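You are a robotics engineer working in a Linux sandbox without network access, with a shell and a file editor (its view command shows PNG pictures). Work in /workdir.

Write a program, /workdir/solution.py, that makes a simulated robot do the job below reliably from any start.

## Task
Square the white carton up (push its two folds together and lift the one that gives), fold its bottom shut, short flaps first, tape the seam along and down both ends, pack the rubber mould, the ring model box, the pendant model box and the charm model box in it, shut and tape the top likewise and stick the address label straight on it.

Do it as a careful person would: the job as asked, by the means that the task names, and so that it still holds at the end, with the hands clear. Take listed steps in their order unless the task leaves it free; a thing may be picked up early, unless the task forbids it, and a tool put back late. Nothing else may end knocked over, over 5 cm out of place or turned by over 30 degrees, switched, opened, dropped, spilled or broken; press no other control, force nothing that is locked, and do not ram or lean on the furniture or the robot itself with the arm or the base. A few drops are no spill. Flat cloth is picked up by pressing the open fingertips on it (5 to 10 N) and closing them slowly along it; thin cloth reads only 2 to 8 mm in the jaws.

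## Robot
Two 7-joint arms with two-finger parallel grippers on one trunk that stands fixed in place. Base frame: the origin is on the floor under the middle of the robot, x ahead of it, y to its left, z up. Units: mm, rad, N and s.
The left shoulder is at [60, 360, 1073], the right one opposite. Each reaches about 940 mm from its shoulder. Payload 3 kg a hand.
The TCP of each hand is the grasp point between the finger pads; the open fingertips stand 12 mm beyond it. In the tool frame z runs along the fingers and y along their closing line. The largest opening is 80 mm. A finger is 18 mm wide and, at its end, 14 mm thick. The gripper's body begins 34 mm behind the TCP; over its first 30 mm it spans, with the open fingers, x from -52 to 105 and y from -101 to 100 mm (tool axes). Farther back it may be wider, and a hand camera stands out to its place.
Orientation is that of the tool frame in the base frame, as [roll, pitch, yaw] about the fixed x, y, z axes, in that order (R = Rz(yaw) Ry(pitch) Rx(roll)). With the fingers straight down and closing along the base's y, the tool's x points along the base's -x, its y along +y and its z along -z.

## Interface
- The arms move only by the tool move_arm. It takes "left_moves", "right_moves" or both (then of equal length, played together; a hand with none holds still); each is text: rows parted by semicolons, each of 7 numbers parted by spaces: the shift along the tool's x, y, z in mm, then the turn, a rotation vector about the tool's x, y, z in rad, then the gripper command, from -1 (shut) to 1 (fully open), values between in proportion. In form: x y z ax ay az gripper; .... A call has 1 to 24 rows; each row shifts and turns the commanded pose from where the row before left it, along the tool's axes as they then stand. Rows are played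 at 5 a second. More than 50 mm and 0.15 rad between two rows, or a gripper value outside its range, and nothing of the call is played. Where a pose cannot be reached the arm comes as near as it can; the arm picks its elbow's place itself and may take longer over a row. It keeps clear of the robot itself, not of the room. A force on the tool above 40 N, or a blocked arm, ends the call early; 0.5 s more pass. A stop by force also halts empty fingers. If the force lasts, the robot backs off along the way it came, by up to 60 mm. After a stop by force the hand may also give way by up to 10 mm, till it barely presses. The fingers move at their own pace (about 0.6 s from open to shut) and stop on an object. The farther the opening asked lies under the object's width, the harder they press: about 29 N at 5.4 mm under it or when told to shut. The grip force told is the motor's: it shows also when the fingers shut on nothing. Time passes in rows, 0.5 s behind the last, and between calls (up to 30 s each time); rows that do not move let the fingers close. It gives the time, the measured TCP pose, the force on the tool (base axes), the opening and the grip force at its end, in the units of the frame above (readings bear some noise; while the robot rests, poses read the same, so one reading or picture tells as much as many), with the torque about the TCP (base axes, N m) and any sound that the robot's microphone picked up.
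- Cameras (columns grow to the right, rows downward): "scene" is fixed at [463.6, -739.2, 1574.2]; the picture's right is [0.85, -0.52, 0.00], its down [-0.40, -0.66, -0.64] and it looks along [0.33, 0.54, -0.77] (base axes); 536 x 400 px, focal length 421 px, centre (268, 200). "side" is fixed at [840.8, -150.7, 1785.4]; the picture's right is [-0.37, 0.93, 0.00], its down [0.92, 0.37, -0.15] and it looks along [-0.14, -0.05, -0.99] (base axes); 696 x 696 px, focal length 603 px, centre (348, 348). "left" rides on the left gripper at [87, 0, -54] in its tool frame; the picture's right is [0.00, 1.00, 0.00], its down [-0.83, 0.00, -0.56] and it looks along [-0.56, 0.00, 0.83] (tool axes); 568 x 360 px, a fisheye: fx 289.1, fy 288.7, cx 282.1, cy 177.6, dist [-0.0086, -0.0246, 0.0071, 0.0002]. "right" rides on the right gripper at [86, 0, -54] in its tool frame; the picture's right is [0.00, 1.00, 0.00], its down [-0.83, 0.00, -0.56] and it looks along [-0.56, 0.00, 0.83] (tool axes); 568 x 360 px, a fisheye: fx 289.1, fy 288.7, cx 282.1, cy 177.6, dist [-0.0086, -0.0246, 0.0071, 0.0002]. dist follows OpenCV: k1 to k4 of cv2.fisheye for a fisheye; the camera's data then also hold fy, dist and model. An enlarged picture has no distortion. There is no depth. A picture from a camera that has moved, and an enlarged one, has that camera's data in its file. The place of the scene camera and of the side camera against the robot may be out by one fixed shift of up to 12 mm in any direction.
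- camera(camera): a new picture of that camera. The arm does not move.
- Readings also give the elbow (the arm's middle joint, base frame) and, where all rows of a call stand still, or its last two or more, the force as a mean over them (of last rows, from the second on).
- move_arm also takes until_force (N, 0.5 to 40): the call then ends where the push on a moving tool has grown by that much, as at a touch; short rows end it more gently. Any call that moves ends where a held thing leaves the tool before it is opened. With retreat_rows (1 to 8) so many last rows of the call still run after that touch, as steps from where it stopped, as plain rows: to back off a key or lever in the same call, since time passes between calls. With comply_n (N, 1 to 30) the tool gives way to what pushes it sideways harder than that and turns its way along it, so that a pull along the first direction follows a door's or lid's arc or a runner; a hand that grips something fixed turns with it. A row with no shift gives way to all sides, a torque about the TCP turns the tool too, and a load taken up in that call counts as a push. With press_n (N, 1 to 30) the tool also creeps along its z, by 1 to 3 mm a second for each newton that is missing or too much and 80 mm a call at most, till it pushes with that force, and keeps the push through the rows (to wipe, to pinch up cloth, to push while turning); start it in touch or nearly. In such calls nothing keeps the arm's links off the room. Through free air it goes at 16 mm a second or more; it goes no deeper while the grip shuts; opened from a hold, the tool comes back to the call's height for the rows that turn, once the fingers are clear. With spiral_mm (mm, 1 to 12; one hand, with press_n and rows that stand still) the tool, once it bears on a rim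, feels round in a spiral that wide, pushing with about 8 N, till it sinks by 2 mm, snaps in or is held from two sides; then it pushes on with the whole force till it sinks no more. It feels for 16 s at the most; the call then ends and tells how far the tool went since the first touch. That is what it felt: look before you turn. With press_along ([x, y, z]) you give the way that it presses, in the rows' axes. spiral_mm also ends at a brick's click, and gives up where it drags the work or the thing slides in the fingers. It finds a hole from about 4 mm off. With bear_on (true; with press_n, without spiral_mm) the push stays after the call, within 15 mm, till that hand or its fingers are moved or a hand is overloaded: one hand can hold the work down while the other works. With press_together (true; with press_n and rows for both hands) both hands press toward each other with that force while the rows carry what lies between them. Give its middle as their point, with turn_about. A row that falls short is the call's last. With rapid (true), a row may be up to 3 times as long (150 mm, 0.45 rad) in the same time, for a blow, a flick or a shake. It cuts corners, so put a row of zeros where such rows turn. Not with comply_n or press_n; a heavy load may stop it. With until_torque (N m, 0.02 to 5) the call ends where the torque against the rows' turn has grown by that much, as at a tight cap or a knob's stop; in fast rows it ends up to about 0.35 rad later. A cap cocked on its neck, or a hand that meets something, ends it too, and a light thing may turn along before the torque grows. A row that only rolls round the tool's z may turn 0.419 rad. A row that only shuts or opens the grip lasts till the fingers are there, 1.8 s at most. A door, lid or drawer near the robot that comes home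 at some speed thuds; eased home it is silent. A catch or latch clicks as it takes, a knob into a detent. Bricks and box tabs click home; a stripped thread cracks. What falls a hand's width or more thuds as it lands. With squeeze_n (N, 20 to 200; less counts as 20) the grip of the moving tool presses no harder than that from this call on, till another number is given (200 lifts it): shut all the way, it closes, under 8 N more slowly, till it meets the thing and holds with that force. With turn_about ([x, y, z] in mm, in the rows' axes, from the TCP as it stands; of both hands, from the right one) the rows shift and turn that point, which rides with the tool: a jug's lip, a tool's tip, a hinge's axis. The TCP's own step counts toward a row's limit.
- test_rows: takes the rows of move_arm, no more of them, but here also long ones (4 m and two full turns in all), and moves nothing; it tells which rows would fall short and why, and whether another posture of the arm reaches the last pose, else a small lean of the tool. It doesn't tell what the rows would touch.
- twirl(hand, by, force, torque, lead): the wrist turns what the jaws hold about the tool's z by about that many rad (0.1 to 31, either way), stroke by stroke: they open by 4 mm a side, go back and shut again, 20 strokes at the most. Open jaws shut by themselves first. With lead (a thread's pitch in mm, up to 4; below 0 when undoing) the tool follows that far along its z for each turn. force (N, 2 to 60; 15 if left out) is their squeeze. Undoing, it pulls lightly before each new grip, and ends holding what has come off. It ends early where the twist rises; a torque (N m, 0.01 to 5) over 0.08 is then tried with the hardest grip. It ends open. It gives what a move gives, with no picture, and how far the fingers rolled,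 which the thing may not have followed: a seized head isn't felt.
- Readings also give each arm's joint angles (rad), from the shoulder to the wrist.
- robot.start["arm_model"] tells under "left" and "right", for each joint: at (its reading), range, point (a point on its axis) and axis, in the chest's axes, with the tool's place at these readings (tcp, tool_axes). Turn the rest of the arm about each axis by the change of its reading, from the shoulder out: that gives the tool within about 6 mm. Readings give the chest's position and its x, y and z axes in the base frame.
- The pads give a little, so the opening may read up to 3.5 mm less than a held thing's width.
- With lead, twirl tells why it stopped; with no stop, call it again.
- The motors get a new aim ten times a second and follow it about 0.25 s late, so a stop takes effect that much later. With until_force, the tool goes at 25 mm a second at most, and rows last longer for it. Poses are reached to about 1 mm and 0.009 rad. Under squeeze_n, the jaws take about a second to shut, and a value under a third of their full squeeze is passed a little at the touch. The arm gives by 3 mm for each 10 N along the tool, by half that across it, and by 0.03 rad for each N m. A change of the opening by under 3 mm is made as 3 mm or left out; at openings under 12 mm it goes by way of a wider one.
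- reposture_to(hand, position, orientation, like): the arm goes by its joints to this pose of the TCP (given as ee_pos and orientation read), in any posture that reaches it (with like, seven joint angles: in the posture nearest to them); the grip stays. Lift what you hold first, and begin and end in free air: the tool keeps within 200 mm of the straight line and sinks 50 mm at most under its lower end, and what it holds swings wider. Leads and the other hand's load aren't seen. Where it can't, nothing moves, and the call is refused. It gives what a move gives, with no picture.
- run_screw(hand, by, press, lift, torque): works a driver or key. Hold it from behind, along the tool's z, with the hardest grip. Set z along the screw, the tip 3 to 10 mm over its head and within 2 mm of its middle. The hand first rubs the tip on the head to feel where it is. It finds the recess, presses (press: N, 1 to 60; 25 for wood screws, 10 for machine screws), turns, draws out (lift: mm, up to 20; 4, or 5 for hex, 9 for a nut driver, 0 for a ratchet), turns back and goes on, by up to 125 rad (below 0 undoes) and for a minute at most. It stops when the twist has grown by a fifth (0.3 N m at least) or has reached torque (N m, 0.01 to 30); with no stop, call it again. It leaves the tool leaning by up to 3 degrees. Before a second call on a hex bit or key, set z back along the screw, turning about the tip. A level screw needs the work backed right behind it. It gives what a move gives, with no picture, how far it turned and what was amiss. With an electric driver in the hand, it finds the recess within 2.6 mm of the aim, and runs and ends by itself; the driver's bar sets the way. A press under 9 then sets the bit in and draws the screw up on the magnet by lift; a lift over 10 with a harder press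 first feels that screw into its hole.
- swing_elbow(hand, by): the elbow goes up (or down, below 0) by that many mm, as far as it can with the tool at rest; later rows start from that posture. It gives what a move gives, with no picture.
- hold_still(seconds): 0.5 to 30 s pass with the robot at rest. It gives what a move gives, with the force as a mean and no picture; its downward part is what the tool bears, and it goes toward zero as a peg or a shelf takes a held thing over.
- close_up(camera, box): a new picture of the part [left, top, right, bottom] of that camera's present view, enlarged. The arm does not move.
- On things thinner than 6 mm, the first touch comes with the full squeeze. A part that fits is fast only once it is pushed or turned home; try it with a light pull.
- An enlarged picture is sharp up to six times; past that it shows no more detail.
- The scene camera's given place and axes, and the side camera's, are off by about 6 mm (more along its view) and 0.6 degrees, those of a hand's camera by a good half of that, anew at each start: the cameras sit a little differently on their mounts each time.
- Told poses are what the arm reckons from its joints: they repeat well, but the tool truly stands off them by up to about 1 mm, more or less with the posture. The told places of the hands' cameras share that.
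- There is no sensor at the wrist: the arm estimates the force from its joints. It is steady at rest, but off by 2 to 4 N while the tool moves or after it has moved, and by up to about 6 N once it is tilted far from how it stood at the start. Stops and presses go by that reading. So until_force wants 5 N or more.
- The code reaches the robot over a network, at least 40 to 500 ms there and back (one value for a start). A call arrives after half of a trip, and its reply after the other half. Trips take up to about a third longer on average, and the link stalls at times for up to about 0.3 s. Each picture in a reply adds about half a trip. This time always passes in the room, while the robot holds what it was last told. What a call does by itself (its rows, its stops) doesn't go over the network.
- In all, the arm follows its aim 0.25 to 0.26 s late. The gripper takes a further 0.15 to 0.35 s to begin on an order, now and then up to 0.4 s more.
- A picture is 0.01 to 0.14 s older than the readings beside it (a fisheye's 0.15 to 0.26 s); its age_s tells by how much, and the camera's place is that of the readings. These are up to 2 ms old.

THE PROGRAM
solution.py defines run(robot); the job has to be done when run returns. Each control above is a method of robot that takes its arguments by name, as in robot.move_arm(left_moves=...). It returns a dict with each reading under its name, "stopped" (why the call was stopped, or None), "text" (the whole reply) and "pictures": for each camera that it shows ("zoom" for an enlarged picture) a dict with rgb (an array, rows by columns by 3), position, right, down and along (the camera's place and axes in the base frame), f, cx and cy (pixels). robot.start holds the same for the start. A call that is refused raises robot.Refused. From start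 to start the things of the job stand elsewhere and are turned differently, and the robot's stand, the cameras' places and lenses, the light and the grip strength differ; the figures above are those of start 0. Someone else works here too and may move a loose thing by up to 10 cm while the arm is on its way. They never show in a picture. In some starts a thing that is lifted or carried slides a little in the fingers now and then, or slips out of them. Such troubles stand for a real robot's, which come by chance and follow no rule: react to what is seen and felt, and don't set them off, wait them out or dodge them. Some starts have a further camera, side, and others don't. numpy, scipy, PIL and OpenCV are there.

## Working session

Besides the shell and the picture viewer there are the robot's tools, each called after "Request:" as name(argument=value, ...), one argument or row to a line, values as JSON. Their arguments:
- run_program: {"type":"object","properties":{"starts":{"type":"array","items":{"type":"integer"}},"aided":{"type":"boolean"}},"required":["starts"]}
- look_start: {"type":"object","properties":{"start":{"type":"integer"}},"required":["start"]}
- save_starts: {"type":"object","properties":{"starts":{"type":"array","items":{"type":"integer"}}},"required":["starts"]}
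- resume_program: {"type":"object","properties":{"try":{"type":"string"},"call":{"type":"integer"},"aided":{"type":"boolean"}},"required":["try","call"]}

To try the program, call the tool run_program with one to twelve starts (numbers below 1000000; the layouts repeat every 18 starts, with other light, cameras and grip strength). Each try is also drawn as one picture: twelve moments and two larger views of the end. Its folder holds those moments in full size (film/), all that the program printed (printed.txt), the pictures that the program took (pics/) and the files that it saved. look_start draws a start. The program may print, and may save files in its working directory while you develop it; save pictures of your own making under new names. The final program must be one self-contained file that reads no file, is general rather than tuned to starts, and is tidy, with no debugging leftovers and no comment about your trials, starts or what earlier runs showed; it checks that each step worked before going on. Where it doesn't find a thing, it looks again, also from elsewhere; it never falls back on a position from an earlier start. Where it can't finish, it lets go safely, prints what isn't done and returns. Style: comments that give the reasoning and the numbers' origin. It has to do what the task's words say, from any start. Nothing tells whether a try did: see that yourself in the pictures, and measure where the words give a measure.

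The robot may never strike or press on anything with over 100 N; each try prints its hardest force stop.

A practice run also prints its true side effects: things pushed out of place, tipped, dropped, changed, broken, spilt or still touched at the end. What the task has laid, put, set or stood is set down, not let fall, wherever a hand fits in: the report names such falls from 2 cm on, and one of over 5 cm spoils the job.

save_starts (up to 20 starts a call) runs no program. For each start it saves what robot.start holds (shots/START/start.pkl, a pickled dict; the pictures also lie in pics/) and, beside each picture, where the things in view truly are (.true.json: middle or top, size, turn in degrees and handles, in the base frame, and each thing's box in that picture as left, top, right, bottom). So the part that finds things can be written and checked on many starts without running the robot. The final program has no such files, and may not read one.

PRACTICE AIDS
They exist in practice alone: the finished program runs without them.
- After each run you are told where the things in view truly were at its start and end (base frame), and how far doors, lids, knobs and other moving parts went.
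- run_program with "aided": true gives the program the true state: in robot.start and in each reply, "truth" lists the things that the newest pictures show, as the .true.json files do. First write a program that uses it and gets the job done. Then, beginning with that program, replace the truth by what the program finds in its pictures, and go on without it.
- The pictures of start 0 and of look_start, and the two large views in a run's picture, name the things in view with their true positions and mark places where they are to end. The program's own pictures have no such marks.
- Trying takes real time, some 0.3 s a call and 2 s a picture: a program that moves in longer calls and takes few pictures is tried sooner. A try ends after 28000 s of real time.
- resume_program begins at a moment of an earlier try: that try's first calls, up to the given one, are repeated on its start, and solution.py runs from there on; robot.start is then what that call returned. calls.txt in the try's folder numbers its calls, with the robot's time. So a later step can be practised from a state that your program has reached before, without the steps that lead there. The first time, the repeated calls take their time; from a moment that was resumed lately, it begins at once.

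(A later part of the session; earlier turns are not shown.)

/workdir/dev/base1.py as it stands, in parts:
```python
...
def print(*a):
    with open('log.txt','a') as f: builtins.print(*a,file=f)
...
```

```bash
cd /workdir; awk '/== 4/,0' runs/115_start138/log.txt | cut -c1-190; ls runs/115_start138/*.png
```

```text
== 4 tape the bottom #248 t=449
  see carton #256 [ 602.7 -157.3  864. ] -20.7 moved 1.8 0.0 q95/1 sk89.6 [90. 37. 83. 44.] TRUE [ 602. -158.  864.] y-21.0 sk[88.9] Kb36 fb44 ft1 lb87 rb87 
  see gun #259 [ 700.3 -562.2  740. ] 6.0 moved 0.4 0.1 q95/1 
  see feeder #266 [689.4  94.2 740. ] -6.5 moved 1.8 0.0 q91/1 
  see rubber #269 [681.7 211.6 740. ] -10.0 moved 0.8 0.1 q87/1 true [679.0, 213.0, 750.0] -100.0
  see ring #272 [585.5 107.4 740. ] -156.7 moved 0.7 0.3 q88/1 true [583.0, 108.0, 758.0] -157.0
  see pendant #275 [574.6 254.6 740. ] -8.2 moved 0.9 0.0 q89/1 true [572.0, 255.0, 755.0] 173.0
  see charm #278 [627.3 -23.1 740. ] -7.4 moved 0.8 0.5 q92/1 true [625.0, -22.0, 755.0] -6.0
  site [ 565. -160.  864.] -8  140 56s
  see carton #287 [ 602.9 -157.   864. ] -20.6 moved 0.3 0.0 q92/1 sk89.1 [88. 37. 80. 45.] TRUE [ 602. -158.  864.] y-21.0 sk[88.9] Kb36 fb44 lb87 rb87 
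  .drag t=534 r p[ 603.3 -156.   934.3] F[ 0.1 -1.3 13. ] o79.1
  .bear<drag t=534 r p[ 603.5 -155.8  932.8] F[-1.2 -0.3 13.6] o78.6
  .bear<drag t=535 r p[ 603.6 -155.5  931.1] F[-1.9 -0.3 13.7] o78.6
  .bear<drag t=536 r p[ 603.8 -155.4  929.7] F[-2.1 -0.1 14.3] o78.3
  .bear<drag t=537 r p[ 603.7 -155.4  928.5] F[-2.4 -0.4 14.7] o78.0
  .bear<drag t=538 r p[ 603.6 -155.5  927.1] F[-1.2  1.2 15. ] o78.0
  .bear<drag t=539 r p[ 603.8 -155.2  926.3] F[-2.9 -0.4 16.1] o77.8
  .bear<drag t=540 r p[ 603.8 -155.2  926.2] F[-2.   0.9 18.8] o77.8
  .drag t=543 r p[ 564.3 -156.4  925.7] F[-5.3  5.1 20.4] o79.1
  .drag t=544 r p[ 565.2 -160.  1047.8] F[0.1 1.3 0.1] o79.7
  see carton #299 [ 562.2 -157.   864. ] -9.3 moved 4.1 1.3 q90/1 sk89.7 [94. 51. 77. 51.] TRUE [ 563.8 -159.   864. ] y-9.0 sk[89.6] Kb51 Kt-1 fb51 ft1 lb87 rb87 
  .grip<pick t=546 r p[ 565.2 -159.5 1048. ] F[0.  1.2 0.1] o59.7
  see gun #303 [ 701.5 -563.   740. ] 5.8 moved 1.5 0.2 q94/1 
  .pick t=555 r p[ 745.1 -559.9  766.2] F[ 0.3 -1.1  2.3] o59.7
  .grip<pick t=556 r p[ 745.2 -560.   766.2] F[ 0.9 -1.   4.3] o21.9
  .pick t=558 r p[ 744.5 -559.   894.7] F[ 1.3 -0.6 -4.7] o21.9
  INHAND gun [-1.  0. -3.]
  see carton #314 [ 564.8 -160.1  864. ] -9.4 moved 4.1 0.1 q97/1 sk89.6 [88. 49. 90. 52.] TRUE [ 563.8 -159.   864. ] y-9.0 sk[89.6] Kb51 fb51 lb87 rb87 
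  .draw_tape t=579 l p[ 502.9 -151.   940.1] F[0.7 1.4 8.3] o79.7
  .draw_tape t=580 l p[ 502.9 -151.1  927.8] F[ 0.4  0.9 13.7] o69.1
draw aim [132.   0. -60.] dev [-1.5  0.3  0.3] sw 10 F [ 1.3  1.  -2.5] o21.9 L [ 0.  1. 13.]
   heard rip
start_tape aim [83. -0. 13.] dev [ 3.9 -0.7 -2.2] sw 22 F [ 6.   0.8 -4.8] o26.2 L [-2.  1. 14.]
   heard rip
draw aim [88.  0.  9.] dev [-4.4  1.1  2.9] sw 21 F [2.4 1.6 1.3] o22.7 L [-0. -0. 12.]
press_roller aim [87.  0.  8.] dev [-4.3  1.1  4.4] sw 21 F [3.2 1.6 2.9] o22.7 L [-1.  1. 13.]
   heard rip, rip
draw aim [40. -0.  8.] dev [-4.4  1.   2.5] sw 16 F [2.8 0.8 1. ] o23.2 L [-1.  1. 13.]
  .draw_tape t=596 l p[ 638.3 -174.6  927.2] F[-7.2  2.8 15.3] o69.1 | r p[ 820.2 -199.7 1095.1] F[ 0.  -0.2  1.9] o22.4
  .draw_tape t=600 l p[705.6 -45.5 998.8] F[ 0.8 -0.8  2.3] o69.7
   heard rip, rip, rip
   heard rip
draw aim [-100.   -0.    8.] dev [-4.   2.2  0.7] sw -14 F [1.7 1.1 4.2] o26.7 L [2. 0. 2.]
      gun in hand [  4.  -10.3   0.2] roller [ 601.  -164.3  922. ] TRUE [ 668.5 -176.   884. ] y-9.0 sk[89.6] Kb90 fb
  INHAND gun [  4. -10.   0.]
  see carton #333 None  q48/35 sk89.6 [90. 90. 90. 90.] TRUE [ 668.5 -176.   884. ] y-9.0 sk[89.6] Kb90 fb90 lb90 rb90 
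  .draw_tape t=614 l p[ 693.  -120.6  931.7] F[1.2 0.6 0.7] o69.7
  .bear<draw_tape t=615 l p[ 693.5 -119.9  929. ] F[-0.7 -0.1  6.9] o69.7
  .bear<draw_tape t=616 l p[ 693.5 -119.8  928.9] F[-1.9  0.9 11.1] o69.7
  .bear<draw_tape t=617 l p[ 693.5 -119.8  928.8] F[-2.1  1.2 12.9] o69.7
draw aim [-125.   -0.  -11.] dev [-1.   1.  -0.6] sw -69 F [ 1.4  0.5 -2.8] o21.9 L [-2.  0. 13.]
      gun in hand [ 4.   0.6 -0.5] roller [ 578.6 -161.8  902.7] TRUE [ 722.8 -187.   864. ] y-9.0 sk[89.6] Kb90 fb
  T v01_near carton [710, -263, 864] y-9.0 t90 Kbf=90 fbf=90 lbf=90 lw=89.6 rbf=90
bear aim [-123.   -0.  -11.] dev [-1.3  1.4 -0.6] sw -69 F [ 0.3  0.  -3.9] o21.9 L [-2.  1. 13.]
bear aim [-121.   -0.  -11.] dev [-1.1  0.7 -0.9] sw -70 F [-0.5  0.6 -3.7] o21.9 L [-2.  1. 13.]
bear aim [-119.   -0.  -11.] dev [-1.1  1.  -0.7] sw -70 F [-0.4  0.6 -4.5] o21.9 L [-2.  1. 13.]
bear aim [-117.   -0.  -11.] dev [-1.3  0.6 -1. ] sw -70 F [-0.5  1.  -4.4] o21.9 L [-2.  1. 13.]
bear aim [-115.   -0.  -11.] dev [-1.1  1.2 -1.2] sw -69 F [ 0.2  1.1 -4.1] o21.9 L [-2.  1. 13.]
bear aim [-113.   -0.  -11.] dev [-1.4  0.3 -0.7] sw -69 F [-0.2  1.1 -5. ] o21.9 L [-2.  1. 13.]
bear aim [-111.   -0.  -11.] dev [-1.6  1.2 -1.6] sw -69 F [ 0.3  0.7 -4.4] o21.9 L [-2.  1. 13.]
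bear aim [-109.   -0.  -11.] dev [-1.4  1.4 -1.2] sw -69 F [ 0.5  0.1 -4.7] o21.9 L [-2.  0. 13.]
draw aim [-103.   -0.  -59.] dev [-1.5  1.5 -2.5] sw -69 F [-0.7 -1.4 -2.6] o21.9 L [-2.  1. 13.]
      gun in hand [ 3.6 -0.  -0.5] roller [ 599.7 -164.8  852.7] TRUE [ 722.8 -187.   864. ] y-9.0 sk[89.6] Kb90 fb
  T v02_near carton [710, -263, 864] y-9.0 t90 Kbf=90 fbf=90 lbf=90 lw=89.6 rbf=90
draw aim [-105.   -0.  -59.] dev [0.5 0.9 0.5] sw -45 F [ 1.4 -0.8 -4.8] o22.1 L [-0.  0. 12.]
      gun in hand [ 4.4 -0.7  0.3] roller [ 600.3 -165.5  855.2] TRUE [ 723.5 -187.   864. ] y-9.0 sk[89.6] Kb90 fb
  T v03_near carton [711, -263, 864] y-9.0 t90 Kbf=90 fbf=90 lbf=90 lw=89.6 rbf=90
draw aim [-105.   -0.  -59.] dev [-0.1  1.2 -0.5] sw -41 F [-0.  -1.  -4.7] o22.1 L [-1.  1. 13.]
      gun in hand [ 4.9 -0.5 -0.5] roller [ 599.7 -165.1  854.1] TRUE [ 723.5 -187.   864. ] y-9.0 sk[89.6] Kb90 fb
  T v04_near carton [711, -263, 864] y-9.0 t90 Kbf=90 fbf=90 lbf=90 lw=89.6 rbf=90
draw aim [-105.   -0.  -59.] dev [0.4 1.2 0.3] sw -38 F [-0.3 -2.  -4. ] o22.1 L [-1.  0. 13.]
      gun in hand [ 5.  -0.4 -0.8] roller [ 600.1 -165.2  854.8] TRUE [ 723.5 -187.   864. ] y-9.0 sk[89.6] Kb90 fb
  T v05_near carton [711, -263, 864] y-9.0 t90 Kbf=90 fbf=90 lbf=90 lw=89.6 rbf=90
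draw aim [-105.   -0.  -59.] dev [-3.1  1.7 -0.1] sw -34 F [-5.6 -1.8 -1.8] o22.4 L [ 1.  0. 12.]
      gun in hand [ 4.9 -1.   0.1] roller [ 596.7 -164.   854.4] TRUE [ 723.5 -186.5  864. ] y-9.0 sk[89.6] Kb90 fb
  T v06_near carton [711, -262, 864] y-9.0 t90 Kbf=90 fbf=90 lbf=90 lw=89.6 rbf=90
draw aim [-107.   -0.  -59.] dev [-3.4  2.5 -0.4] sw -32 F [-6.3 -2.5 -0.9] o22.4 L [ 1.  0. 12.]
      gun in hand [ 4.5 -1.1  0. ] roller [ 594.5 -163.   854. ] TRUE [ 723.5 -186.5  864. ] y-9.0 sk[89.6] Kb90 fb
  T v07_near carton [711, -262, 864] y-9.0 t90 Kbf=90 fbf=90 lbf=90 lw=89.6 rbf=90
draw aim [-134.   -0.   69.] dev [ 0.2  1.9 -0.2] sw -20 F [ 0.6  0.5 -5.1] o22.1 L [ 1.  1. 12.]
  .draw_tape t=651 l p[704.8 -46.4 998.3] F[ 1.5 -0.5  2.3] o69.7
   heard snap
  .put t=660 r p[ 745.9 -557.9  805.4] F[-1.2  0.6 -2.2] o21.9
  .touch<put! t=665 r p[ 745.  -558.3  766. ] F[ 1.2  1.  -0.3] o21.9
  .put t=667 r p[ 746.3 -558.6  825.2] F[-0.3 -0.3 -0.4] o35.9
  .put t=669 r p[ 704.2 -562.4  866.6] F[-0.3  0.4  0.6] o79.4
  see gun #387 [ 706.7 -562.   740. ] 5.9 moved 5.4 0.1 q94/1 
  see carton #391 [ 724.4 -188.4  864. ] -9.1 moved 22.2 0.4 q94/1 sk90.2 [90. 90. 90. 90.] TRUE [ 723.5 -186.5  864. ] y-9.0 sk[89.6] Kb90 fb90 ft1 lb90 rb90 
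  TAPED #391 -1 False ...............................................
Trouble: the tape does not run along the seam and down both ends
OOPS #391 Trouble <lambda>/tape/check_tape
fail t=674 l p[ 546.1  -75.3 1094.4] F[-0.7  0.5  0.5] o69.7 | r p[ 704.2 -562.4  866.5] F[-0.6  0.   1. ] o79.4
  T v08_fail carton [711, -262, 864] y-9.0 t90 Kbf=90 fbf=90 ftf=1 lbf=90 lw=89.6 rbf=90
  .withdraw t=681 r p[ 705.4 -563.1  990.8] F[ 0.8 -0.4  0.2] o79.4
  see carton #401 [ 724.4 -185.4  864. ] -9.5 moved 3.0 0.4 q97/1 sk89.9 [90. 90. 90. 90.] TRUE [ 723.5 -186.2  864. ] y-9.0 sk[89.6] Kb90 fb90 ft1 lb90 rb90 
  see gun #404 [ 705.5 -561.   740. ] 6.0 moved 1.5 0.1 q95/1 
  see feeder #410 [689.   94.4 740. ] -6.5 moved 0.4 0.0 q91/1 
  see rubber #413 [679.9 212.6 740. ] -10.0 moved 2.1 0.0 q87/1 true [679.0, 213.0, 750.0] -100.0
  see ring #416 [585.5 107.2 740. ] -156.7 moved 0.3 0.1 q88/1 true [583.0, 108.0, 758.0] -157.0
  see pendant #419 [574.6 254.6 740. ] -8.3 moved 0.0 0.1 q89/1 true [572.0, 255.0, 755.0] 173.0
  see charm #422 [627.6 -23.3 740. ] -7.2 moved 0.4 0.3 q92/1 true [625.0, -22.0, 755.0] -6.0
  site [ 625. -140.  864.] -8  80 53s
   hop left True d0.43 err 0.01 32.5s [ 0.23 -0.21  0.11  2.1  -0.08  1.26  0.38] [ 0.33  0.21  0.37  1.82 -0.07  1.13  0.73] 
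  see carton #429 [ 724.6 -185.4  864. ] -9.2 moved 0.2 0.3 q83/35 sk89.7 [90. 90. 90. 90.] TRUE [ 723.5 -186.2  864. ] y-9.0 sk[89.6] Kb90 fb90 lb90 rb90 
  .drag t=764 r p[ 725.4 -186.4  930.1] F[0.  0.8 2.6] o79.4
  .bear<drag t=764 r p[ 725.3 -186.5  927.5] F[0.2 0.8 2.7] o79.4
  .bear<drag t=765 r p[ 725.3 -186.4  926.1] F[-0.5  0.5  4.8] o79.4
  .bear<drag t=766 r p[ 725.3 -186.4  926.1] F[-0.4  0.5  6.7] o79.4
  .bear<drag t=767 r p[ 725.3 -186.4  926.1] F[-0.7  0.4  6.8] o79.4
  .bear<drag t=768 r p[ 725.5 -185.9  926.2] F[-1.1  0.1  8.9] o79.4
  .drag t=771 r p[ 627.7 -139.5  926.1] F[4.3 1.  8.1] o79.4
  .drag t=772 r p[ 625.9 -140.7 1052.1] F[ 0.1 -0.4  0.9] o79.4
  see carton #439 [ 624.9 -139.1  864. ] -8.6 moved 0.9 0.6 q90/1 sk89.3 [90. 90. 90. 90.] TRUE [ 625.5 -139.8  864. ] y-8.0 sk[89.6] Kb90 fb90 ft1 lb90 rb90 
  .grip<pick t=774 r p[ 625.7 -140.6 1052.2] F[ 0.3 -0.7  1.4] o59.4
  see gun #444 [ 706.9 -561.8  740. ] 6.0 moved 1.5 0.0 q94/1 
  .pick t=784 r p[ 751.4 -558.1  765.6] F[-0.1  0.5  2.2] o59.4
  .grip<pick t=785 r p[ 751.3 -558.1  765.8] F[-0.1  0.5  2.4] o21.9
  .pick t=787 r p[ 750.6 -557.8  894.7] F[-0.5  0.2 -2.8] o21.9
  INHAND gun [-1.  0. -2.]
  see carton #455 [ 627. -141.  864.] -8.4 moved 2.7 0.2 q95/1 sk89.9 [90. 90. 90. 90.] TRUE [ 625.5 -139.8  864. ] y-8.0 sk[89.6] Kb90 fb90 lb90 rb90 
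  .draw_tape t=808 l p[ 565.5 -132.9  936.5] F[-0.9  1.   0. ] o79.7
  .draw_tape t=809 l p[ 565.1 -133.   927.6] F[-2.1  1.9 10.8] o69.4
draw aim [132.   0. -60.] dev [-0.1  3.2 -0.9] sw 10 F [ 1.6 -0.1 -1.8] o21.9 L [-2.  1. 10.]
   heard rip
start_tape aim [83. -0. 13.] dev [ 5.4  1.6 -2.7] sw 21 F [ 5.  -0.1 -6. ] o25.9 L [-3.  2. 12.]
   heard rip
draw aim [88.  0.  9.] dev [-3.1  1.7  2.5] sw 21 F [2.2 2.4 3.1] o22.7 L [-2.  1. 11.]
press_roller aim [87.  0.  7.] dev [-3.1  1.1  2.9] sw 21 F [2.2 2.2 4.4] o23.0 L [-2.  1. 11.]
press_roller aim [87. -0.  6.] dev [-3.1  1.   3.1] sw 21 F [2.3 2.4 5.1] o23.2 L [-2.  1. 11.]
press_roller aim [86.  0.  4.] dev [-2.9  1.   3.4] sw 21 F [2.3 2.4 5.6] o23.2 L [-2.  1. 11.]
   heard rip, rip
draw aim [39. -1.  4.] dev [-3.4  2.1  1.6] sw 16 F [4.1 1.1 1.5] o23.8 L [-2.  1. 11.]
  .draw_tape t=825 l p[ 642.5 -145.2  927.5] F[-6.   2.5 14.3] o69.4 | r p[ 822.6 -167.4 1091.7] F[0.4 0.4 0.6] o23.2
  .draw_tape t=830 l p[706.8 -15.1 999.1] F[0.7 0.1 0.9] o69.7
   heard rip, rip, rip
   heard rip
draw aim [-99.  -1.   4.] dev [-2.7  2.6 -0.6] sw -14 F [1.2 0.5 1.5] o27.8 L [ 1. -0.  1.]
      gun in hand [  3.  -12.3   1.3] roller [ 605.9 -136.5  917.5] TRUE [ 667. -147.  886.] y-8.0 sk[89.5] Kb90 fb90 
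  INHAND gun [  3. -11.   1.]
  see carton #475 None  q45/35 sk89.9 [90. 90. 90. 90.] TRUE [ 667.2 -147.   886. ] y-8.0 sk[89.5] Kb90 fb90 lb90 rb90 
  .draw_tape t=844 l p[695.4 -90.2 931.9] F[0.8 0.2 2. ] o69.7
  .bear<draw_tape t=844 l p[695.8 -89.8 929.1] F[0.8 0.3 4.6] o69.7
  .bear<draw_tape t=846 l p[695.8 -89.8 928.9] F[-0.6  1.  11.9] o69.7
  .bear<draw_tape t=846 l p[695.8 -89.8 928.9] F[-0.8  1.2 13.6] o69.7
draw aim [-122.   -1.  -12.] dev [ 0.4  1.3 -1.8] sw -70 F [ 2.7 -0.1 -1.8] o21.9 L [-0.  0. 13.]
      gun in hand [3.  0.6 0.9] roller [ 585.9 -134.8  900.3] TRUE [ 730.5 -167.   864. ] y-9.0 sk[89.5] Kb90 Kt
  T v09_near carton [718, -243, 864] y-9.0 t90 Kbf=90 Ktf=-1 fbf=90 lbf=90 lw=89.5 rbf=90
bear aim [-120.   -1.  -12.] dev [ 0.1  2.  -1.9] sw -70 F [ 1.5 -0.2 -2.3] o21.9 L [-0.  0. 12.]
bear aim [-117.   -1.  -12.] dev [ 0.6  2.3 -2. ] sw -70 F [ 0.5  0.1 -3.3] o21.9 L [-1.  1. 13.]
bear aim [-116.   -1.  -12.] dev [ 0.5  1.8 -1.5] sw -70 F [ 0.6  0.2 -3.4] o21.9 L [-1.  0. 13.]
bear aim [-114.   -1.  -12.] dev [ 0.6  2.2 -1.3] sw -70 F [-0.1  0.1 -3.8] o21.9 L [-1. -0. 13.]
bear aim [-113.   -1.  -12.] dev [ 0.4  1.5 -2.1] sw -70 F [ 0.3 -0.2 -3.3] o21.9 L [-1.  1. 13.]
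bear aim [-111.   -1.  -12.] dev [ 0.8  2.1 -1.7] sw -70 F [ 0.1 -0.9 -3.4] o21.9 L [-0.  0. 13.]
bear aim [-110.   -1.  -12.] dev [ 0.   2.2 -2. ] sw -70 F [-0.2 -0.5 -3.4] o21.9 L [-1.  0. 13.]
bear aim [-108.   -1.  -12.] dev [ 0.5  2.1 -1.6] sw -70 F [-0.8 -0.3 -3.4] o21.9 L [-1.  0. 13.]
bear aim [-107.   -1.  -12.] dev [ 0.1  2.1 -2.1] sw -70 F [-0.5  0.  -3.1] o21.9 L [-0.  0. 13.]
draw aim [-101.   -1.  -60.] dev [ 0.8  2.5 -2.1] sw -70 F [ 0.7  0.2 -2.1] o21.9 L [-0.  0. 12.]
      gun in hand [ 2.9 -0.2  1. ] roller [ 607.3 -136.7  852. ] TRUE [ 730.5 -167.   864. ] y-9.0 sk[89.5] Kb90 Kt
  T v10_near carton [718, -243, 864] y-9.0 t90 Kbf=90 Ktf=-1 fbf=90 lbf=90 lw=89.5 rbf=90
draw aim [-103.   -1.  -61.] dev [ 2.2  3.1 -0.7] sw -46 F [-0.8  0.1 -4.4] o21.9 L [-0.  1. 13.]
      gun in hand [2.9 0.4 0.6] roller [ 606.6 -136.1  851.6] TRUE [ 730.5 -167.   864. ] y-9.0 sk[89.5] Kb90 Kt
  T v11_near carton [718, -243, 864] y-9.0 t90 Kbf=90 Ktf=-1 fbf=90 lbf=90 lw=89.5 rbf=90
draw aim [-103.   -1.  -62.] dev [ 1.3  2.2 -1.7] sw -41 F [-1.3 -0.4 -4. ] o21.9 L [-0. -0. 12.]
      gun in hand [ 2.6 -0.1  1.2] roller [ 605.4 -136.8  850.4] TRUE [ 730.5 -167.   864. ] y-9.0 sk[89.5] Kb90 Kt
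  T v12_near carton [718, -243, 864] y-9.0 t90 Kbf=90 Ktf=-1 fbf=90 lbf=90 lw=89.5 rbf=90
draw aim [-103.   -1.  -62.] dev [-0.1  3.1 -1.4] sw -38 F [-0.9  0.4 -4.3] o21.9 L [ 0. -0. 12.]
      gun in hand [2.9 0.3 0.9] roller [ 604.  -135.6  850.6] TRUE [ 730.5 -167.   864. ] y-9.0 sk[89.5] Kb90 Kt
  T v13_near carton [718, -243, 864] y-9.0 t90 Kbf=90 Ktf=-1 fbf=90 lbf=90 lw=89.5 rbf=90
draw aim [-104.   -1.  -62.] dev [-0.6  2.9 -1.9] sw -35 F [-3.1 -0.4 -2.5] o21.9 L [-0.  0. 13.]
      gun in hand [2.7 0.9 0.5] roller [ 603.2 -135.7  849.9] TRUE [ 730.5 -167.   864. ] y-9.0 sk[89.5] Kb90 Kt
  T v14_near carton [718, -243, 864] y-9.0 t90 Kbf=90 Ktf=-1 fbf=90 lbf=90 lw=89.5 rbf=90
draw aim [-106.   -1.  -62.] dev [-0.6  2.7 -1.2] sw -33 F [-3.1  0.  -3.2] o21.9 L [ 0.  0. 12.]
      gun in hand [2.5 0.9 1.4] roller [ 601.1 -135.7  850.5] TRUE [ 730.5 -167.   864. ] y-9.0 sk[89.5] Kb90 Kt
draw aim [-134.   -1.   65.] dev [ 1.6  1.3 -1.5] sw -20 F [ 0.6  1.5 -5.7] o21.9 L [ 1.  1. 12.]
  .draw_tape t=881 l p[706.6 -15.4 999. ] F[ 0.6 -0.7  1.5] o69.7
   heard snap
  .put t=890 r p[ 751.  -557.1  807.1] F[-0.7  0.8 -2.6] o21.9
  .touch<put! t=895 r p[ 750.3 -557.2  765.9] F[-1.2  0.8  0.6] o21.9
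  .put t=897 r p[ 751.2 -557.1  826.1] F[ 0.1 -0.7  0.7] o35.9
  .put t=898 r p[ 709.1 -560.7  866.1] F[ 0.6  0.5 -0.4] o79.7
  see gun #528 [ 710.3 -561.5  740. ] 6.0 moved 3.5 0.0 q94/1 
  see carton #532 [ 731.9 -168.9  864. ] -8.8 moved 30.4 0.4 q96/35 sk90.0 [90. 90. 90. 90.] TRUE [ 730.5 -167.   864. ] y-9.0 sk[89.5] Kb90 fb90 ft1 lb90 rb90 
Trouble: the carton is not as expected
OOPS #532 Trouble <lambda>/tape/check_tape/confirm/check
fail t=903 l p[ 547.1  -48.4 1094.3] F[1.  0.6 1.2] o69.7 | r p[ 709.2 -561.1  866.2] F[-0.8  1.2  0.3] o79.7
  T v15_fail carton [718, -243, 864] y-9.0 t90 Kbf=90 fbf=90 ftf=1 lbf=90 lw=89.5 rbf=90
  .withdraw t=913 r p[ 711.  -561.7  991.1] F[-1.   0.3  0. ] o79.7
  see carton #542 [ 731.  -166.2  864. ] -9.4 moved 2.8 0.5 q98/1 sk89.9 [90. 90. 90. 90.] TRUE [ 730.5 -166.8  864. ] y-9.0 sk[89.5] Kb90 fb90 ft1 lb90 rb90 
  see gun #545 [ 709.2 -561.3  740. ] 5.6 moved 1.2 0.4 q95/1 
  see feeder #551 [688.9  94.2 740. ] -6.5 moved 0.2 0.0 q91/1 
  see rubber #554 [680.6 212.3 740. ] -10.0 moved 0.8 0.0 q87/1 true [679.0, 213.0, 750.0] -100.0
  see ring #557 [585.4 107.4 740. ] -156.9 moved 0.2 0.1 q88/1 true [583.0, 108.0, 758.0] -157.0
  see pendant #560 [574.7 254.6 740. ] -8.2 moved 0.1 0.0 q89/1 true [572.0, 255.0, 755.0] 173.0
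  see charm #563 [627.4 -22.9 740. ] -7.4 moved 0.5 0.2 q92/1 true [625.0, -22.0, 755.0] -6.0
  see carton #566 [ 731.5 -168.2  864. ] -8.9 moved 2.0 0.5 q94/1 sk90.0 [90. 90. 90. 90.] TRUE [ 730.5 -166.8  864. ] y-9.0 sk[89.5] Kb90 fb90 lb90 rb90 
  TAPED #566 -1 False ...............................................
Trouble: the tape does not run along the seam and down both ends
OOPS #566 Trouble <lambda>/tape/check_tape
fail t=953 l p[ 573.7  -59.5 1095.1] F[0.3 0.3 0.2] o69.7 | r p[ 419.6 -619.9 1180.2] F[0.8 0.7 1.5] o79.7
  T v16_fail carton [718, -243, 864] y-9.0 t90 Kbf=90 Ktf=-1 fbf=90 lbf=90 lw=89.5 rbf=90
ENOUGH
runs/115_start138/film.png
runs/115_start138/v01_near.png
runs/115_start138/v02_near.png
runs/115_start138/v03_near.png
runs/115_start138/v04_near.png
runs/115_start138/v05_near.png
runs/115_start138/v06_near.png
runs/115_start138/v07_near.png
runs/115_start138/v08_fail.png
runs/115_start138/v09_near.png
runs/115_start138/v10_near.png
runs/115_start138/v11_near.png
runs/115_start138/v12_near.png
runs/115_start138/v13_near.png
runs/115_start138/v14_near.png
runs/115_start138/v15_fail.png
runs/115_start138/v16_fail.png
```

```bash
cd /workdir && awk '/== 4/,0' runs/115_start141/log.txt | cut -c1-190; grep -n "STOP" runs/115_start1*/log.txt | cut -c1-250
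```

```text
== 4 tape the bottom #338 t=592
  see carton #347 [ 684.7 -164.2  863.8] -20.6 moved 1.3 0.0 q93/1 sk88.9 [91. 37. 74. 45.] TRUE [ 683.5 -165.   864. ] y-21.0 sk[88.4] Kb38 fb45 ft2 lb88 rb88 
  see gun #350 [ 745.6 -576.4  739.8] -5.6 moved 0.2 0.1 q95/1 
  see feeder #356 [856.   35.1 739.8] 3.2 moved 0.1 0.2 q93/1 
  see rubber #359 [780.7 271.4 739.8] -130.2 moved 0.6 0.5 q89/1 true [780.0, 269.0, 750.0] -40.0
  see ring #362 [601.7 269.8 739.8] 133.4 moved 0.2 0.3 q87/1 true [601.0, 268.0, 758.0] 134.0
  see pendant #365 [801.6 169.5 739.8] -17.5 moved 0.3 0.1 q89/1 true [800.0, 168.0, 755.0] 163.0
  see charm #368 [682.7 210.5 739.8] -141.1 moved 0.1 0.1 q89/1 true [681.0, 209.0, 755.0] -141.0
  site [ 675. -140.  864.] -20  40 16s
  see carton #375 [ 684.4 -164.4  863.8] -20.6 moved 0.4 0.1 q95/1 sk88.4 [88. 38. 77. 45.] TRUE [ 683.5 -165.   864. ] y-21.0 sk[88.4] Kb38 fb45 ft2 lb88 rb88 
  .drag t=662 r p[ 685.3 -162.9  935.1] F[-1.2  1.1 10.7] o79.2
  .bear<drag t=662 r p[ 685.4 -162.6  933.1] F[-1.1  0.5 10.9] o79.2
  .bear<drag t=663 r p[ 685.3 -162.6  931.9] F[-0.6  1.2 12.1] o78.9
  .bear<drag t=664 r p[ 685.6 -162.5  930.8] F[-0.6  0.9 12.9] o78.9
  .bear<drag t=665 r p[ 685.6 -162.5  929.7] F[-1.1  0.2 13.6] o78.6
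  .bear<drag t=666 r p[ 685.6 -162.3  928.6] F[-1.2  0.7 14.1] o78.6
  .bear<drag t=666 r p[ 685.6 -162.3  928.1] F[-1.1  0.6 14.3] o78.6
  .bear<drag t=667 r p[ 685.5 -162.6  926.8] F[-0.2  0.8 14.2] o78.3
  .bear<drag t=668 r p[ 685.5 -162.6  926.7] F[-0.4  0.8 14.2] o78.3
  .bear<drag t=669 r p[ 685.6 -162.3  926.4] F[-1.2  0.3 15.4] o78.3
  .bear<drag t=670 r p[ 685.6 -162.3  926.3] F[-1.5  0.2 16.2] o78.3
  .drag t=671 r p[ 675.  -136.5  926.1] F[-6.1  0.6 17.1] o79.5
  .drag t=673 r p[ 675.2 -139.4 1047.1] F[-2.2  0.9 -2.3] o79.8
  see carton #390 [ 673.  -141.   863.8] -19.6 moved 2.3 0.4 q87/1 sk87.4 [89. 50. 76. 51.] TRUE [ 672.8 -141.8  864. ] y-20.0 sk[88.2] Kb50 Kt2 fb51 lb88 rb88 
  .grip<pick t=674 r p[ 675.2 -139.4 1047. ] F[-2.5  1.2 -2. ] o59.7
  see gun #395 [ 749.2 -577.6  739.8] -5.5 moved 3.7 0.2 q92/1 
  .pick t=684 r p[ 793.7 -582.4  766.8] F[-1.7 -0.7  1.3] o59.7
  .grip<pick t=686 r p[ 793.4 -582.8  766.8] F[-0.9  1.8  0.6] o22.0
  .pick t=687 r p[ 792.8 -582.9  895.3] F[-0.1 -0.3 -4.1] o22.0
  INHAND gun [-6.  0. -1.]
  see carton #408 [ 673.1 -141.2  863.8] -19.9 moved 0.2 0.3 q95/1 sk88.3 [91. 46. 87. 53.] TRUE [ 672.8 -141.8  864. ] y-20.0 sk[88.2] Kb50 fb51 lb88 rb88 
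  .draw_tape t=709 l p[ 614.5 -120.9  940.6] F[0.9 1.3 8.2] o80.0
  .draw_tape t=711 l p[ 614.6 -120.6  928. ] F[-0.3  1.9 12.6] o69.0
draw aim [132.  -0. -60.] dev [-2.1  1.1  0.3] sw 10 F [-1.4  1.4 -6. ] o22.0 L [-1.  2. 12.]
   heard rip, rip
start_tape aim [83. -0. 13.] dev [ 4.4 -0.5  2.8] sw 22 F [2.4 0.9 0.7] o25.2 L [-3.  3. 11.]
draw aim [88. -0.  9.] dev [-1.8  1.2  0.4] sw 20 F [-1.5  0.1 -5.5] o22.0 L [-3.  2. 11.]
press_roller aim [87. -0.  5.] dev [-2.5  1.2  3.2] sw 21 F [-0.5  1.5 -2. ] o22.0 L [-3.  2. 11.]
   heard rip
press_roller aim [86.  0.  4.] dev [-3.9  1.   4.4] sw 21 F [0.7 0.9 1.5] o22.0 L [-3.  2. 11.]
   heard rip
draw aim [39. -1.  4.] dev [-4.3  0.6  3.4] sw 16 F [0.6 1.5 1.6] o22.0 L [-2.  2. 11.]
  .draw_tape t=725 l p[ 651.2 -134.7  927.2] F[-4.   2.9 13.4] o69.3 | r p[ 821.6 -192.4 1091.3] F[-0.1  3.2 -6.6] o22.0
  .draw_tape t=729 l p[737.8 -19.8 998.1] F[ 1.9  2.  -0.5] o69.9
   heard rip, rip, rip
   heard rip, rip
draw aim [-99.  -1.   4.] dev [0.6 0.6 3.7] sw -15 F [-0.2  0.8  3.8] o22.0 L [ 2.  4. -0.]
      gun in hand [-6.1  0.6 -0.2] roller [ 618.3 -122.1  921.3] TRUE [ 708.5 -155.2  864. ] y-20.0 sk[88.0] Kb90 K
  INHAND gun [-6.  1. -0.]
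  see carton #427 [ 709.6 -154.2  863.8] -19.4 moved 1.3 0.6 q98/1 sk87.7 [90. 90. 90. 90.] TRUE [ 708.8 -155.2  864. ] y-20.0 sk[88.0] Kb90 Kt1 fb90 lb90 rb90 
  .draw_tape t=740 l p[710.6 -90.4 931.3] F[0.8 0.7 0.1] o69.9
  .bear<draw_tape t=741 l p[711.1 -90.1 928.5] F[ 0.8 -0.3  4.1] o69.9
  .bear<draw_tape t=742 l p[711.1 -90.1 928.3] F[-0.9  0.7  9.3] o69.9
  .bear<draw_tape t=743 l p[711.1 -90.1 928.3] F[-1.8  1.  12.7] o69.9
draw aim [-122.   -0.  -12.] dev [-1.3  0.9 -0.1] sw -69 F [-1.   2.8 -4.1] o22.0 L [-2. -0. 13.]
      gun in hand [-6.   0.2  0.5] roller [ 593.8 -112.9  901.6] TRUE [ 709.  -155.8  864. ] y-20.0 sk[88.0] Kb90 K
  T v02_near carton [681, -227, 864] y-20.0 t90 Kbf=90 Ktf=1 fbf=90 lbf=90 lw=88 rbf=90
bear aim [-119.   -0.  -12.] dev [-1.2  0.6 -0.1] sw -70 F [ 0.1  2.5 -6.2] o22.0 L [-2.  0. 12.]
bear aim [-116.   -0.  -12.] dev [-1.3  0.4  0. ] sw -70 F [-2.5  1.2 -5. ] o22.0 L [-2.  0. 12.]
bear aim [-114.   -0.  -12.] dev [-1.9  0.4  0.1] sw -69 F [-3.7  1.2 -4.9] o22.0 L [-2.  0. 13.]
bear aim [-113.   -0.  -12.] dev [-3. -0. -0.] sw -69 F [-5.9  2.5 -4.7] o22.0 L [-0. -0. 12.]
   heard rip
bear aim [-112.   -0.  -12.] dev [-3.6 -0.1 -0. ] sw -69 F [-6.7  2.8 -4.5] o22.0 L [ 0. -0. 12.]
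   heard rip
draw aim [-106.   -0.  -60.] dev [-5.4  2.8 -2.4] sw -69 F [-7.8  2.9 -2.2] o22.0 L [ 5.  0. 11.]
      gun in hand [-5.2  0.4 -0.1] roller [ 605.1 -114.9  851.4] TRUE [ 712.  -155.5  864. ] y-19.0 sk[88.0] Kb90 K
  T v03_near carton [685, -227, 864] y-19.0 t90 Kbf=90 Ktf=1 fbf=90 lbf=90 lw=88 rbf=90
draw aim [-108.   -0.  -62.] dev [-0.9  1.7  0.2] sw -45 F [-3.3  1.4 -6.1] o22.3 L [ 5.  1. 12.]
      gun in hand [-5.7 -0.3 -0.1] roller [ 606.9 -116.7  852.1] TRUE [ 712.  -155.2  864. ] y-19.0 sk[88.0] Kb90 K
  T v04_near carton [685, -227, 864] y-19.0 t90 Kbf=90 Ktf=2 fbf=90 lbf=90 lw=88 rbf=90
   heard snap
draw aim [-109.   -0.  -62.] dev [-2.2  1.5 -0.1] sw -41 F [-4.8  1.8 -6.5] o22.3 L [ 5.  1. 12.]
      gun in hand [-5.8 -0.2  0.1] roller [ 605.4 -116.5  851.6] TRUE [ 712.2 -155.2  864. ] y-19.0 sk[88.0] Kb90 K
  T v05_near carton [685, -227, 864] y-19.0 t90 Kbf=90 Ktf=2 fbf=90 lbf=90 lw=88 rbf=90
draw aim [-139.   -0.   65.] dev [0.5 1.4 0.7] sw -20 F [-1.8  3.7 -5.7] o22.0 L [ 5.  1. 11.]
  .draw_tape t=768 l p[737.  -20.7 998.5] F[ 2.7  1.8 -1.3] o69.9
  .put t=776 r p[ 793.  -582.   806.7] F[-1.6  1.1 -5.6] o22.0
  .touch<put! t=781 r p[ 793.4 -581.9  766.7] F[-0.9  1.8 -1.6] o22.0
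  .put t=784 r p[ 793.6 -581.8  826.1] F[-1.  -1.2  0.7] o36.0
  .put t=786 r p[ 750.1 -577.8  864.7] F[-1.5  0.   0.9] o79.8
  see gun #464 [ 748.2 -577.1  739.8] -5.4 moved 1.1 0.1 q93/1 
  see carton #468 [ 712.9 -154.1  863.8] -19.0 moved 3.3 0.3 q93/1 sk88.6 [90. 90. 90. 90.] TRUE [ 711.5 -155.5  864. ] y-19.0 sk[88.0] Kb90 Kt2 fb90 lb90 rb90 
  TAPED #468 -1 True #############################..................
  see carton #475 [ 713.2 -153.9  863.8] -19.0 moved 0.4 0.1 q98/1 sk87.9 [90. 90. 90. 90.] TRUE [ 711.8 -155.2  864. ] y-19.0 sk[88.0] Kb90 fb90 lb90 rb90 
  see gun #478 [ 745.5 -576.   739.8] -5.5 moved 2.9 0.1 q95/1 
  see feeder #484 [855.   34.4 739.8] 3.1 moved 1.2 0.1 q91/1 
  see rubber #487 [779.8 271.3 739.8] -130.0 moved 0.9 0.1 q89/1 true [780.0, 269.0, 750.0] -40.0
  see ring #490 [601.9 269.7 739.8] 133.7 moved 0.2 0.3 q87/1 true [601.0, 268.0, 758.0] 134.0
  see pendant #493 [801.4 169.8 739.8] -17.5 moved 0.4 0.0 q90/1 true [800.0, 168.0, 755.0] 163.0
  see charm #496 [682.2 210.5 739.8] -141.4 moved 0.5 0.4 q89/1 true [681.0, 209.0, 755.0] -141.0
  site [ 675. -120.  864.] 6  0 7s
   hop left True d0.66 err 0.01 11.6s [ 0.05 -0.63 -0.08  2.39 -0.05  1.39 -0.01] [0.2  0.03 0.08 2.05 0.   1.08 0.27] 
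  see carton #502 [ 713.1 -154.6  863.8] -18.9 moved 0.7 0.1 q92/1 sk88.2 [90. 90. 90. 90.] TRUE [ 711.8 -155.2  864. ] y-19.0 sk[88.0] Kb90 fb90 lb90 rb90 
  .drag t=846 r p[ 713.5 -154.9  929.1] F[-1.6  0.4  0.1] o79.8
  .bear<drag t=846 r p[ 713.6 -155.1  926.9] F[-1.8  0.9 -0.3] o79.8
  .bear<drag t=847 r p[ 713.8 -155.   926.6] F[-2.2  0.9  2.6] o79.8
  .bear<drag t=848 r p[ 713.9 -154.9  926.4] F[-3.3  0.6  4.8] o80.0
  .bear<drag t=849 r p[ 713.9 -154.9  926.4] F[-3.5  0.5  5. ] o80.0
  .drag t=855 r p[ 677.2 -120.8  926.5] F[ 0.2 -1.5  3.9] o80.0
  .drag t=856 r p[ 675.2 -120.8 1053.3] F[-2.4  1.4 -1.4] o79.8
  see carton #512 [ 683.7 -121.5  863.8] -1.1 moved 8.8 7.1 q89/6 sk88.9 [90. 90. 90. 90.] TRUE [ 680.8 -122.5  864. ] y-1.0 sk[88.0] Kb90 Kt1 fb90 lb90 rb90 
  see carton #515 [ 681.9 -121.2  863.8] -1.4 moved 1.8 0.3 q86/1 sk88.2 [90. 90. 90. 90.] TRUE [ 680.8 -122.5  864. ] y-1.0 sk[88.0] Kb90 fb90 lb90 rb90 
  .drag t=863 r p[ 681.8 -121.7  929.1] F[-1.9  0.5 -1.2] o79.8
  .bear<drag t=863 r p[ 681.8 -121.6  927.3] F[-1.3  0.2 -0.9] o79.8
  .bear<drag t=864 r p[ 682.  -121.8  926.2] F[-2.4 -0.6  1.6] o79.8
  .bear<drag t=865 r p[ 682.  -121.8  926.1] F[-2.8 -0.7  3. ] o79.8
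  .bear<drag t=866 r p[ 682.  -121.8  926.1] F[-3.4 -1.   4.6] o79.8
  .drag t=868 r p[ 675.8 -120.8  926.1] F[ 1.1 -0.4  1.5] o79.8
  .drag t=870 r p[ 674.1 -120.2 1053.7] F[-2.3  0.  -2.9] o79.8
  see carton #524 [ 678.4 -119.6  863.8] 5.7 moved 3.5 0.3 q87/1 sk87.8 [90. 90. 90. 90.] TRUE [ 674.2 -121.5  864. ] y6.0 sk[88.0] Kb90 Kt2 fb90 lb90 rb90 
  see carton #530 [ 674.  -118.8  863.8] 5.4 moved 4.5 0.4 q97/1 sk88.6 [90. 90. 90. 90.] TRUE [ 674.2 -121.5  864. ] y6.0 sk[88.0] Kb90 fb90 lb90 rb90 
  TAPED #530 1 True #############################..................
DONE #530 t=878
runs/115_start138/log.txt:3:   STOP stopped in row 22 (right hand): the force on the tool passed its limit at 40 N (the readings are from after the stop); the commanded pose is now the m
runs/115_start141/log.txt:59:   STOP stopped in row 15 (left hand): the force on the tool passed its limit at 40 N (the readings are from after the stop); the commanded pose is now the me
```

```bash
cd /workdir && ls runs/115_start138/pics | grep png | awk -F_ '$1>300 && $1<400' | tr '\n' ' '; python3 - <<'E'
import pickle,cv2,numpy as np
ims=[]
for r,n in (('115_start138',333),('115_start138',475),('115_start141',427)):
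    s=pickle.load(open(f'runs/{r}/shot_{n:04d}.pkl','rb')); ims.append(s['rgb'][::-1,::-1,::-1])
    for t in s['truth']:
        if 'gun' in t['name'] or 'wall' in t['name'] or t['name']=='white carton': print(n,t['name'],t.get('centre'),t.get('yaw'),t.get('tilt'),t.get('size'))
v=cv2.imread('runs/115_start138/v01_near.png'); ims.append(cv2.resize(v,(568,360)))
cv2.imwrite('tmp/m.png',np.vstack([np.hstack(ims[:2]),np.hstack(ims[2:])]))
E
```

```text
305_left.png 308_left.png 311_left.png 314_left.png 317_left.png 327_right.png 339_right.png 344_right.png 355_left.png 375_scene.png 376_left.png 383_scene.png 384_scene.png 385_zoom.png 395_scene.png 396_scene.png 397_zoom.png 399_scene.png 333 white carton [656.0, -252.0, 884.0] -9.0 90 [210.0, 96.0, 4.0]
333 red tape gun [606.0, -167.0, 1064.0] 10.0 90 [307.0, 125.0, 58.0]
333 white carton back wall [681.0, -100.0, 884.0] None None None
333 white carton right wall [771.0, -193.0, 909.0] None None None
333 white carton left wall [566.0, -159.0, 859.0] None None None
475 white carton [656.0, -223.0, 886.0] -8.0 90 [210.0, 96.0, 4.0]
475 red tape gun [609.0, -141.0, 1060.0] 155.0 90 [307.0, 125.0, 58.0]
475 white carton back wall [679.0, -71.0, 886.0] None None None
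475 white carton right wall [769.0, -162.0, 914.0] None None None
475 white carton left wall [565.0, -132.0, 858.0] None None None
427 white carton [681.0, -227.0, 864.0] -20.0 90 [210.0, 96.0, 4.0]
427 red tape gun [628.0, -126.0, 1076.0] -25.0 89 [307.0, 125.0, 58.0]
427 white carton back wall [737.0, -84.0, 864.0] None None None
427 white carton left wall [608.0, -119.0, 864.0] None None None
427 white carton right wall [809.0, -191.0, 864.0] None None None
```

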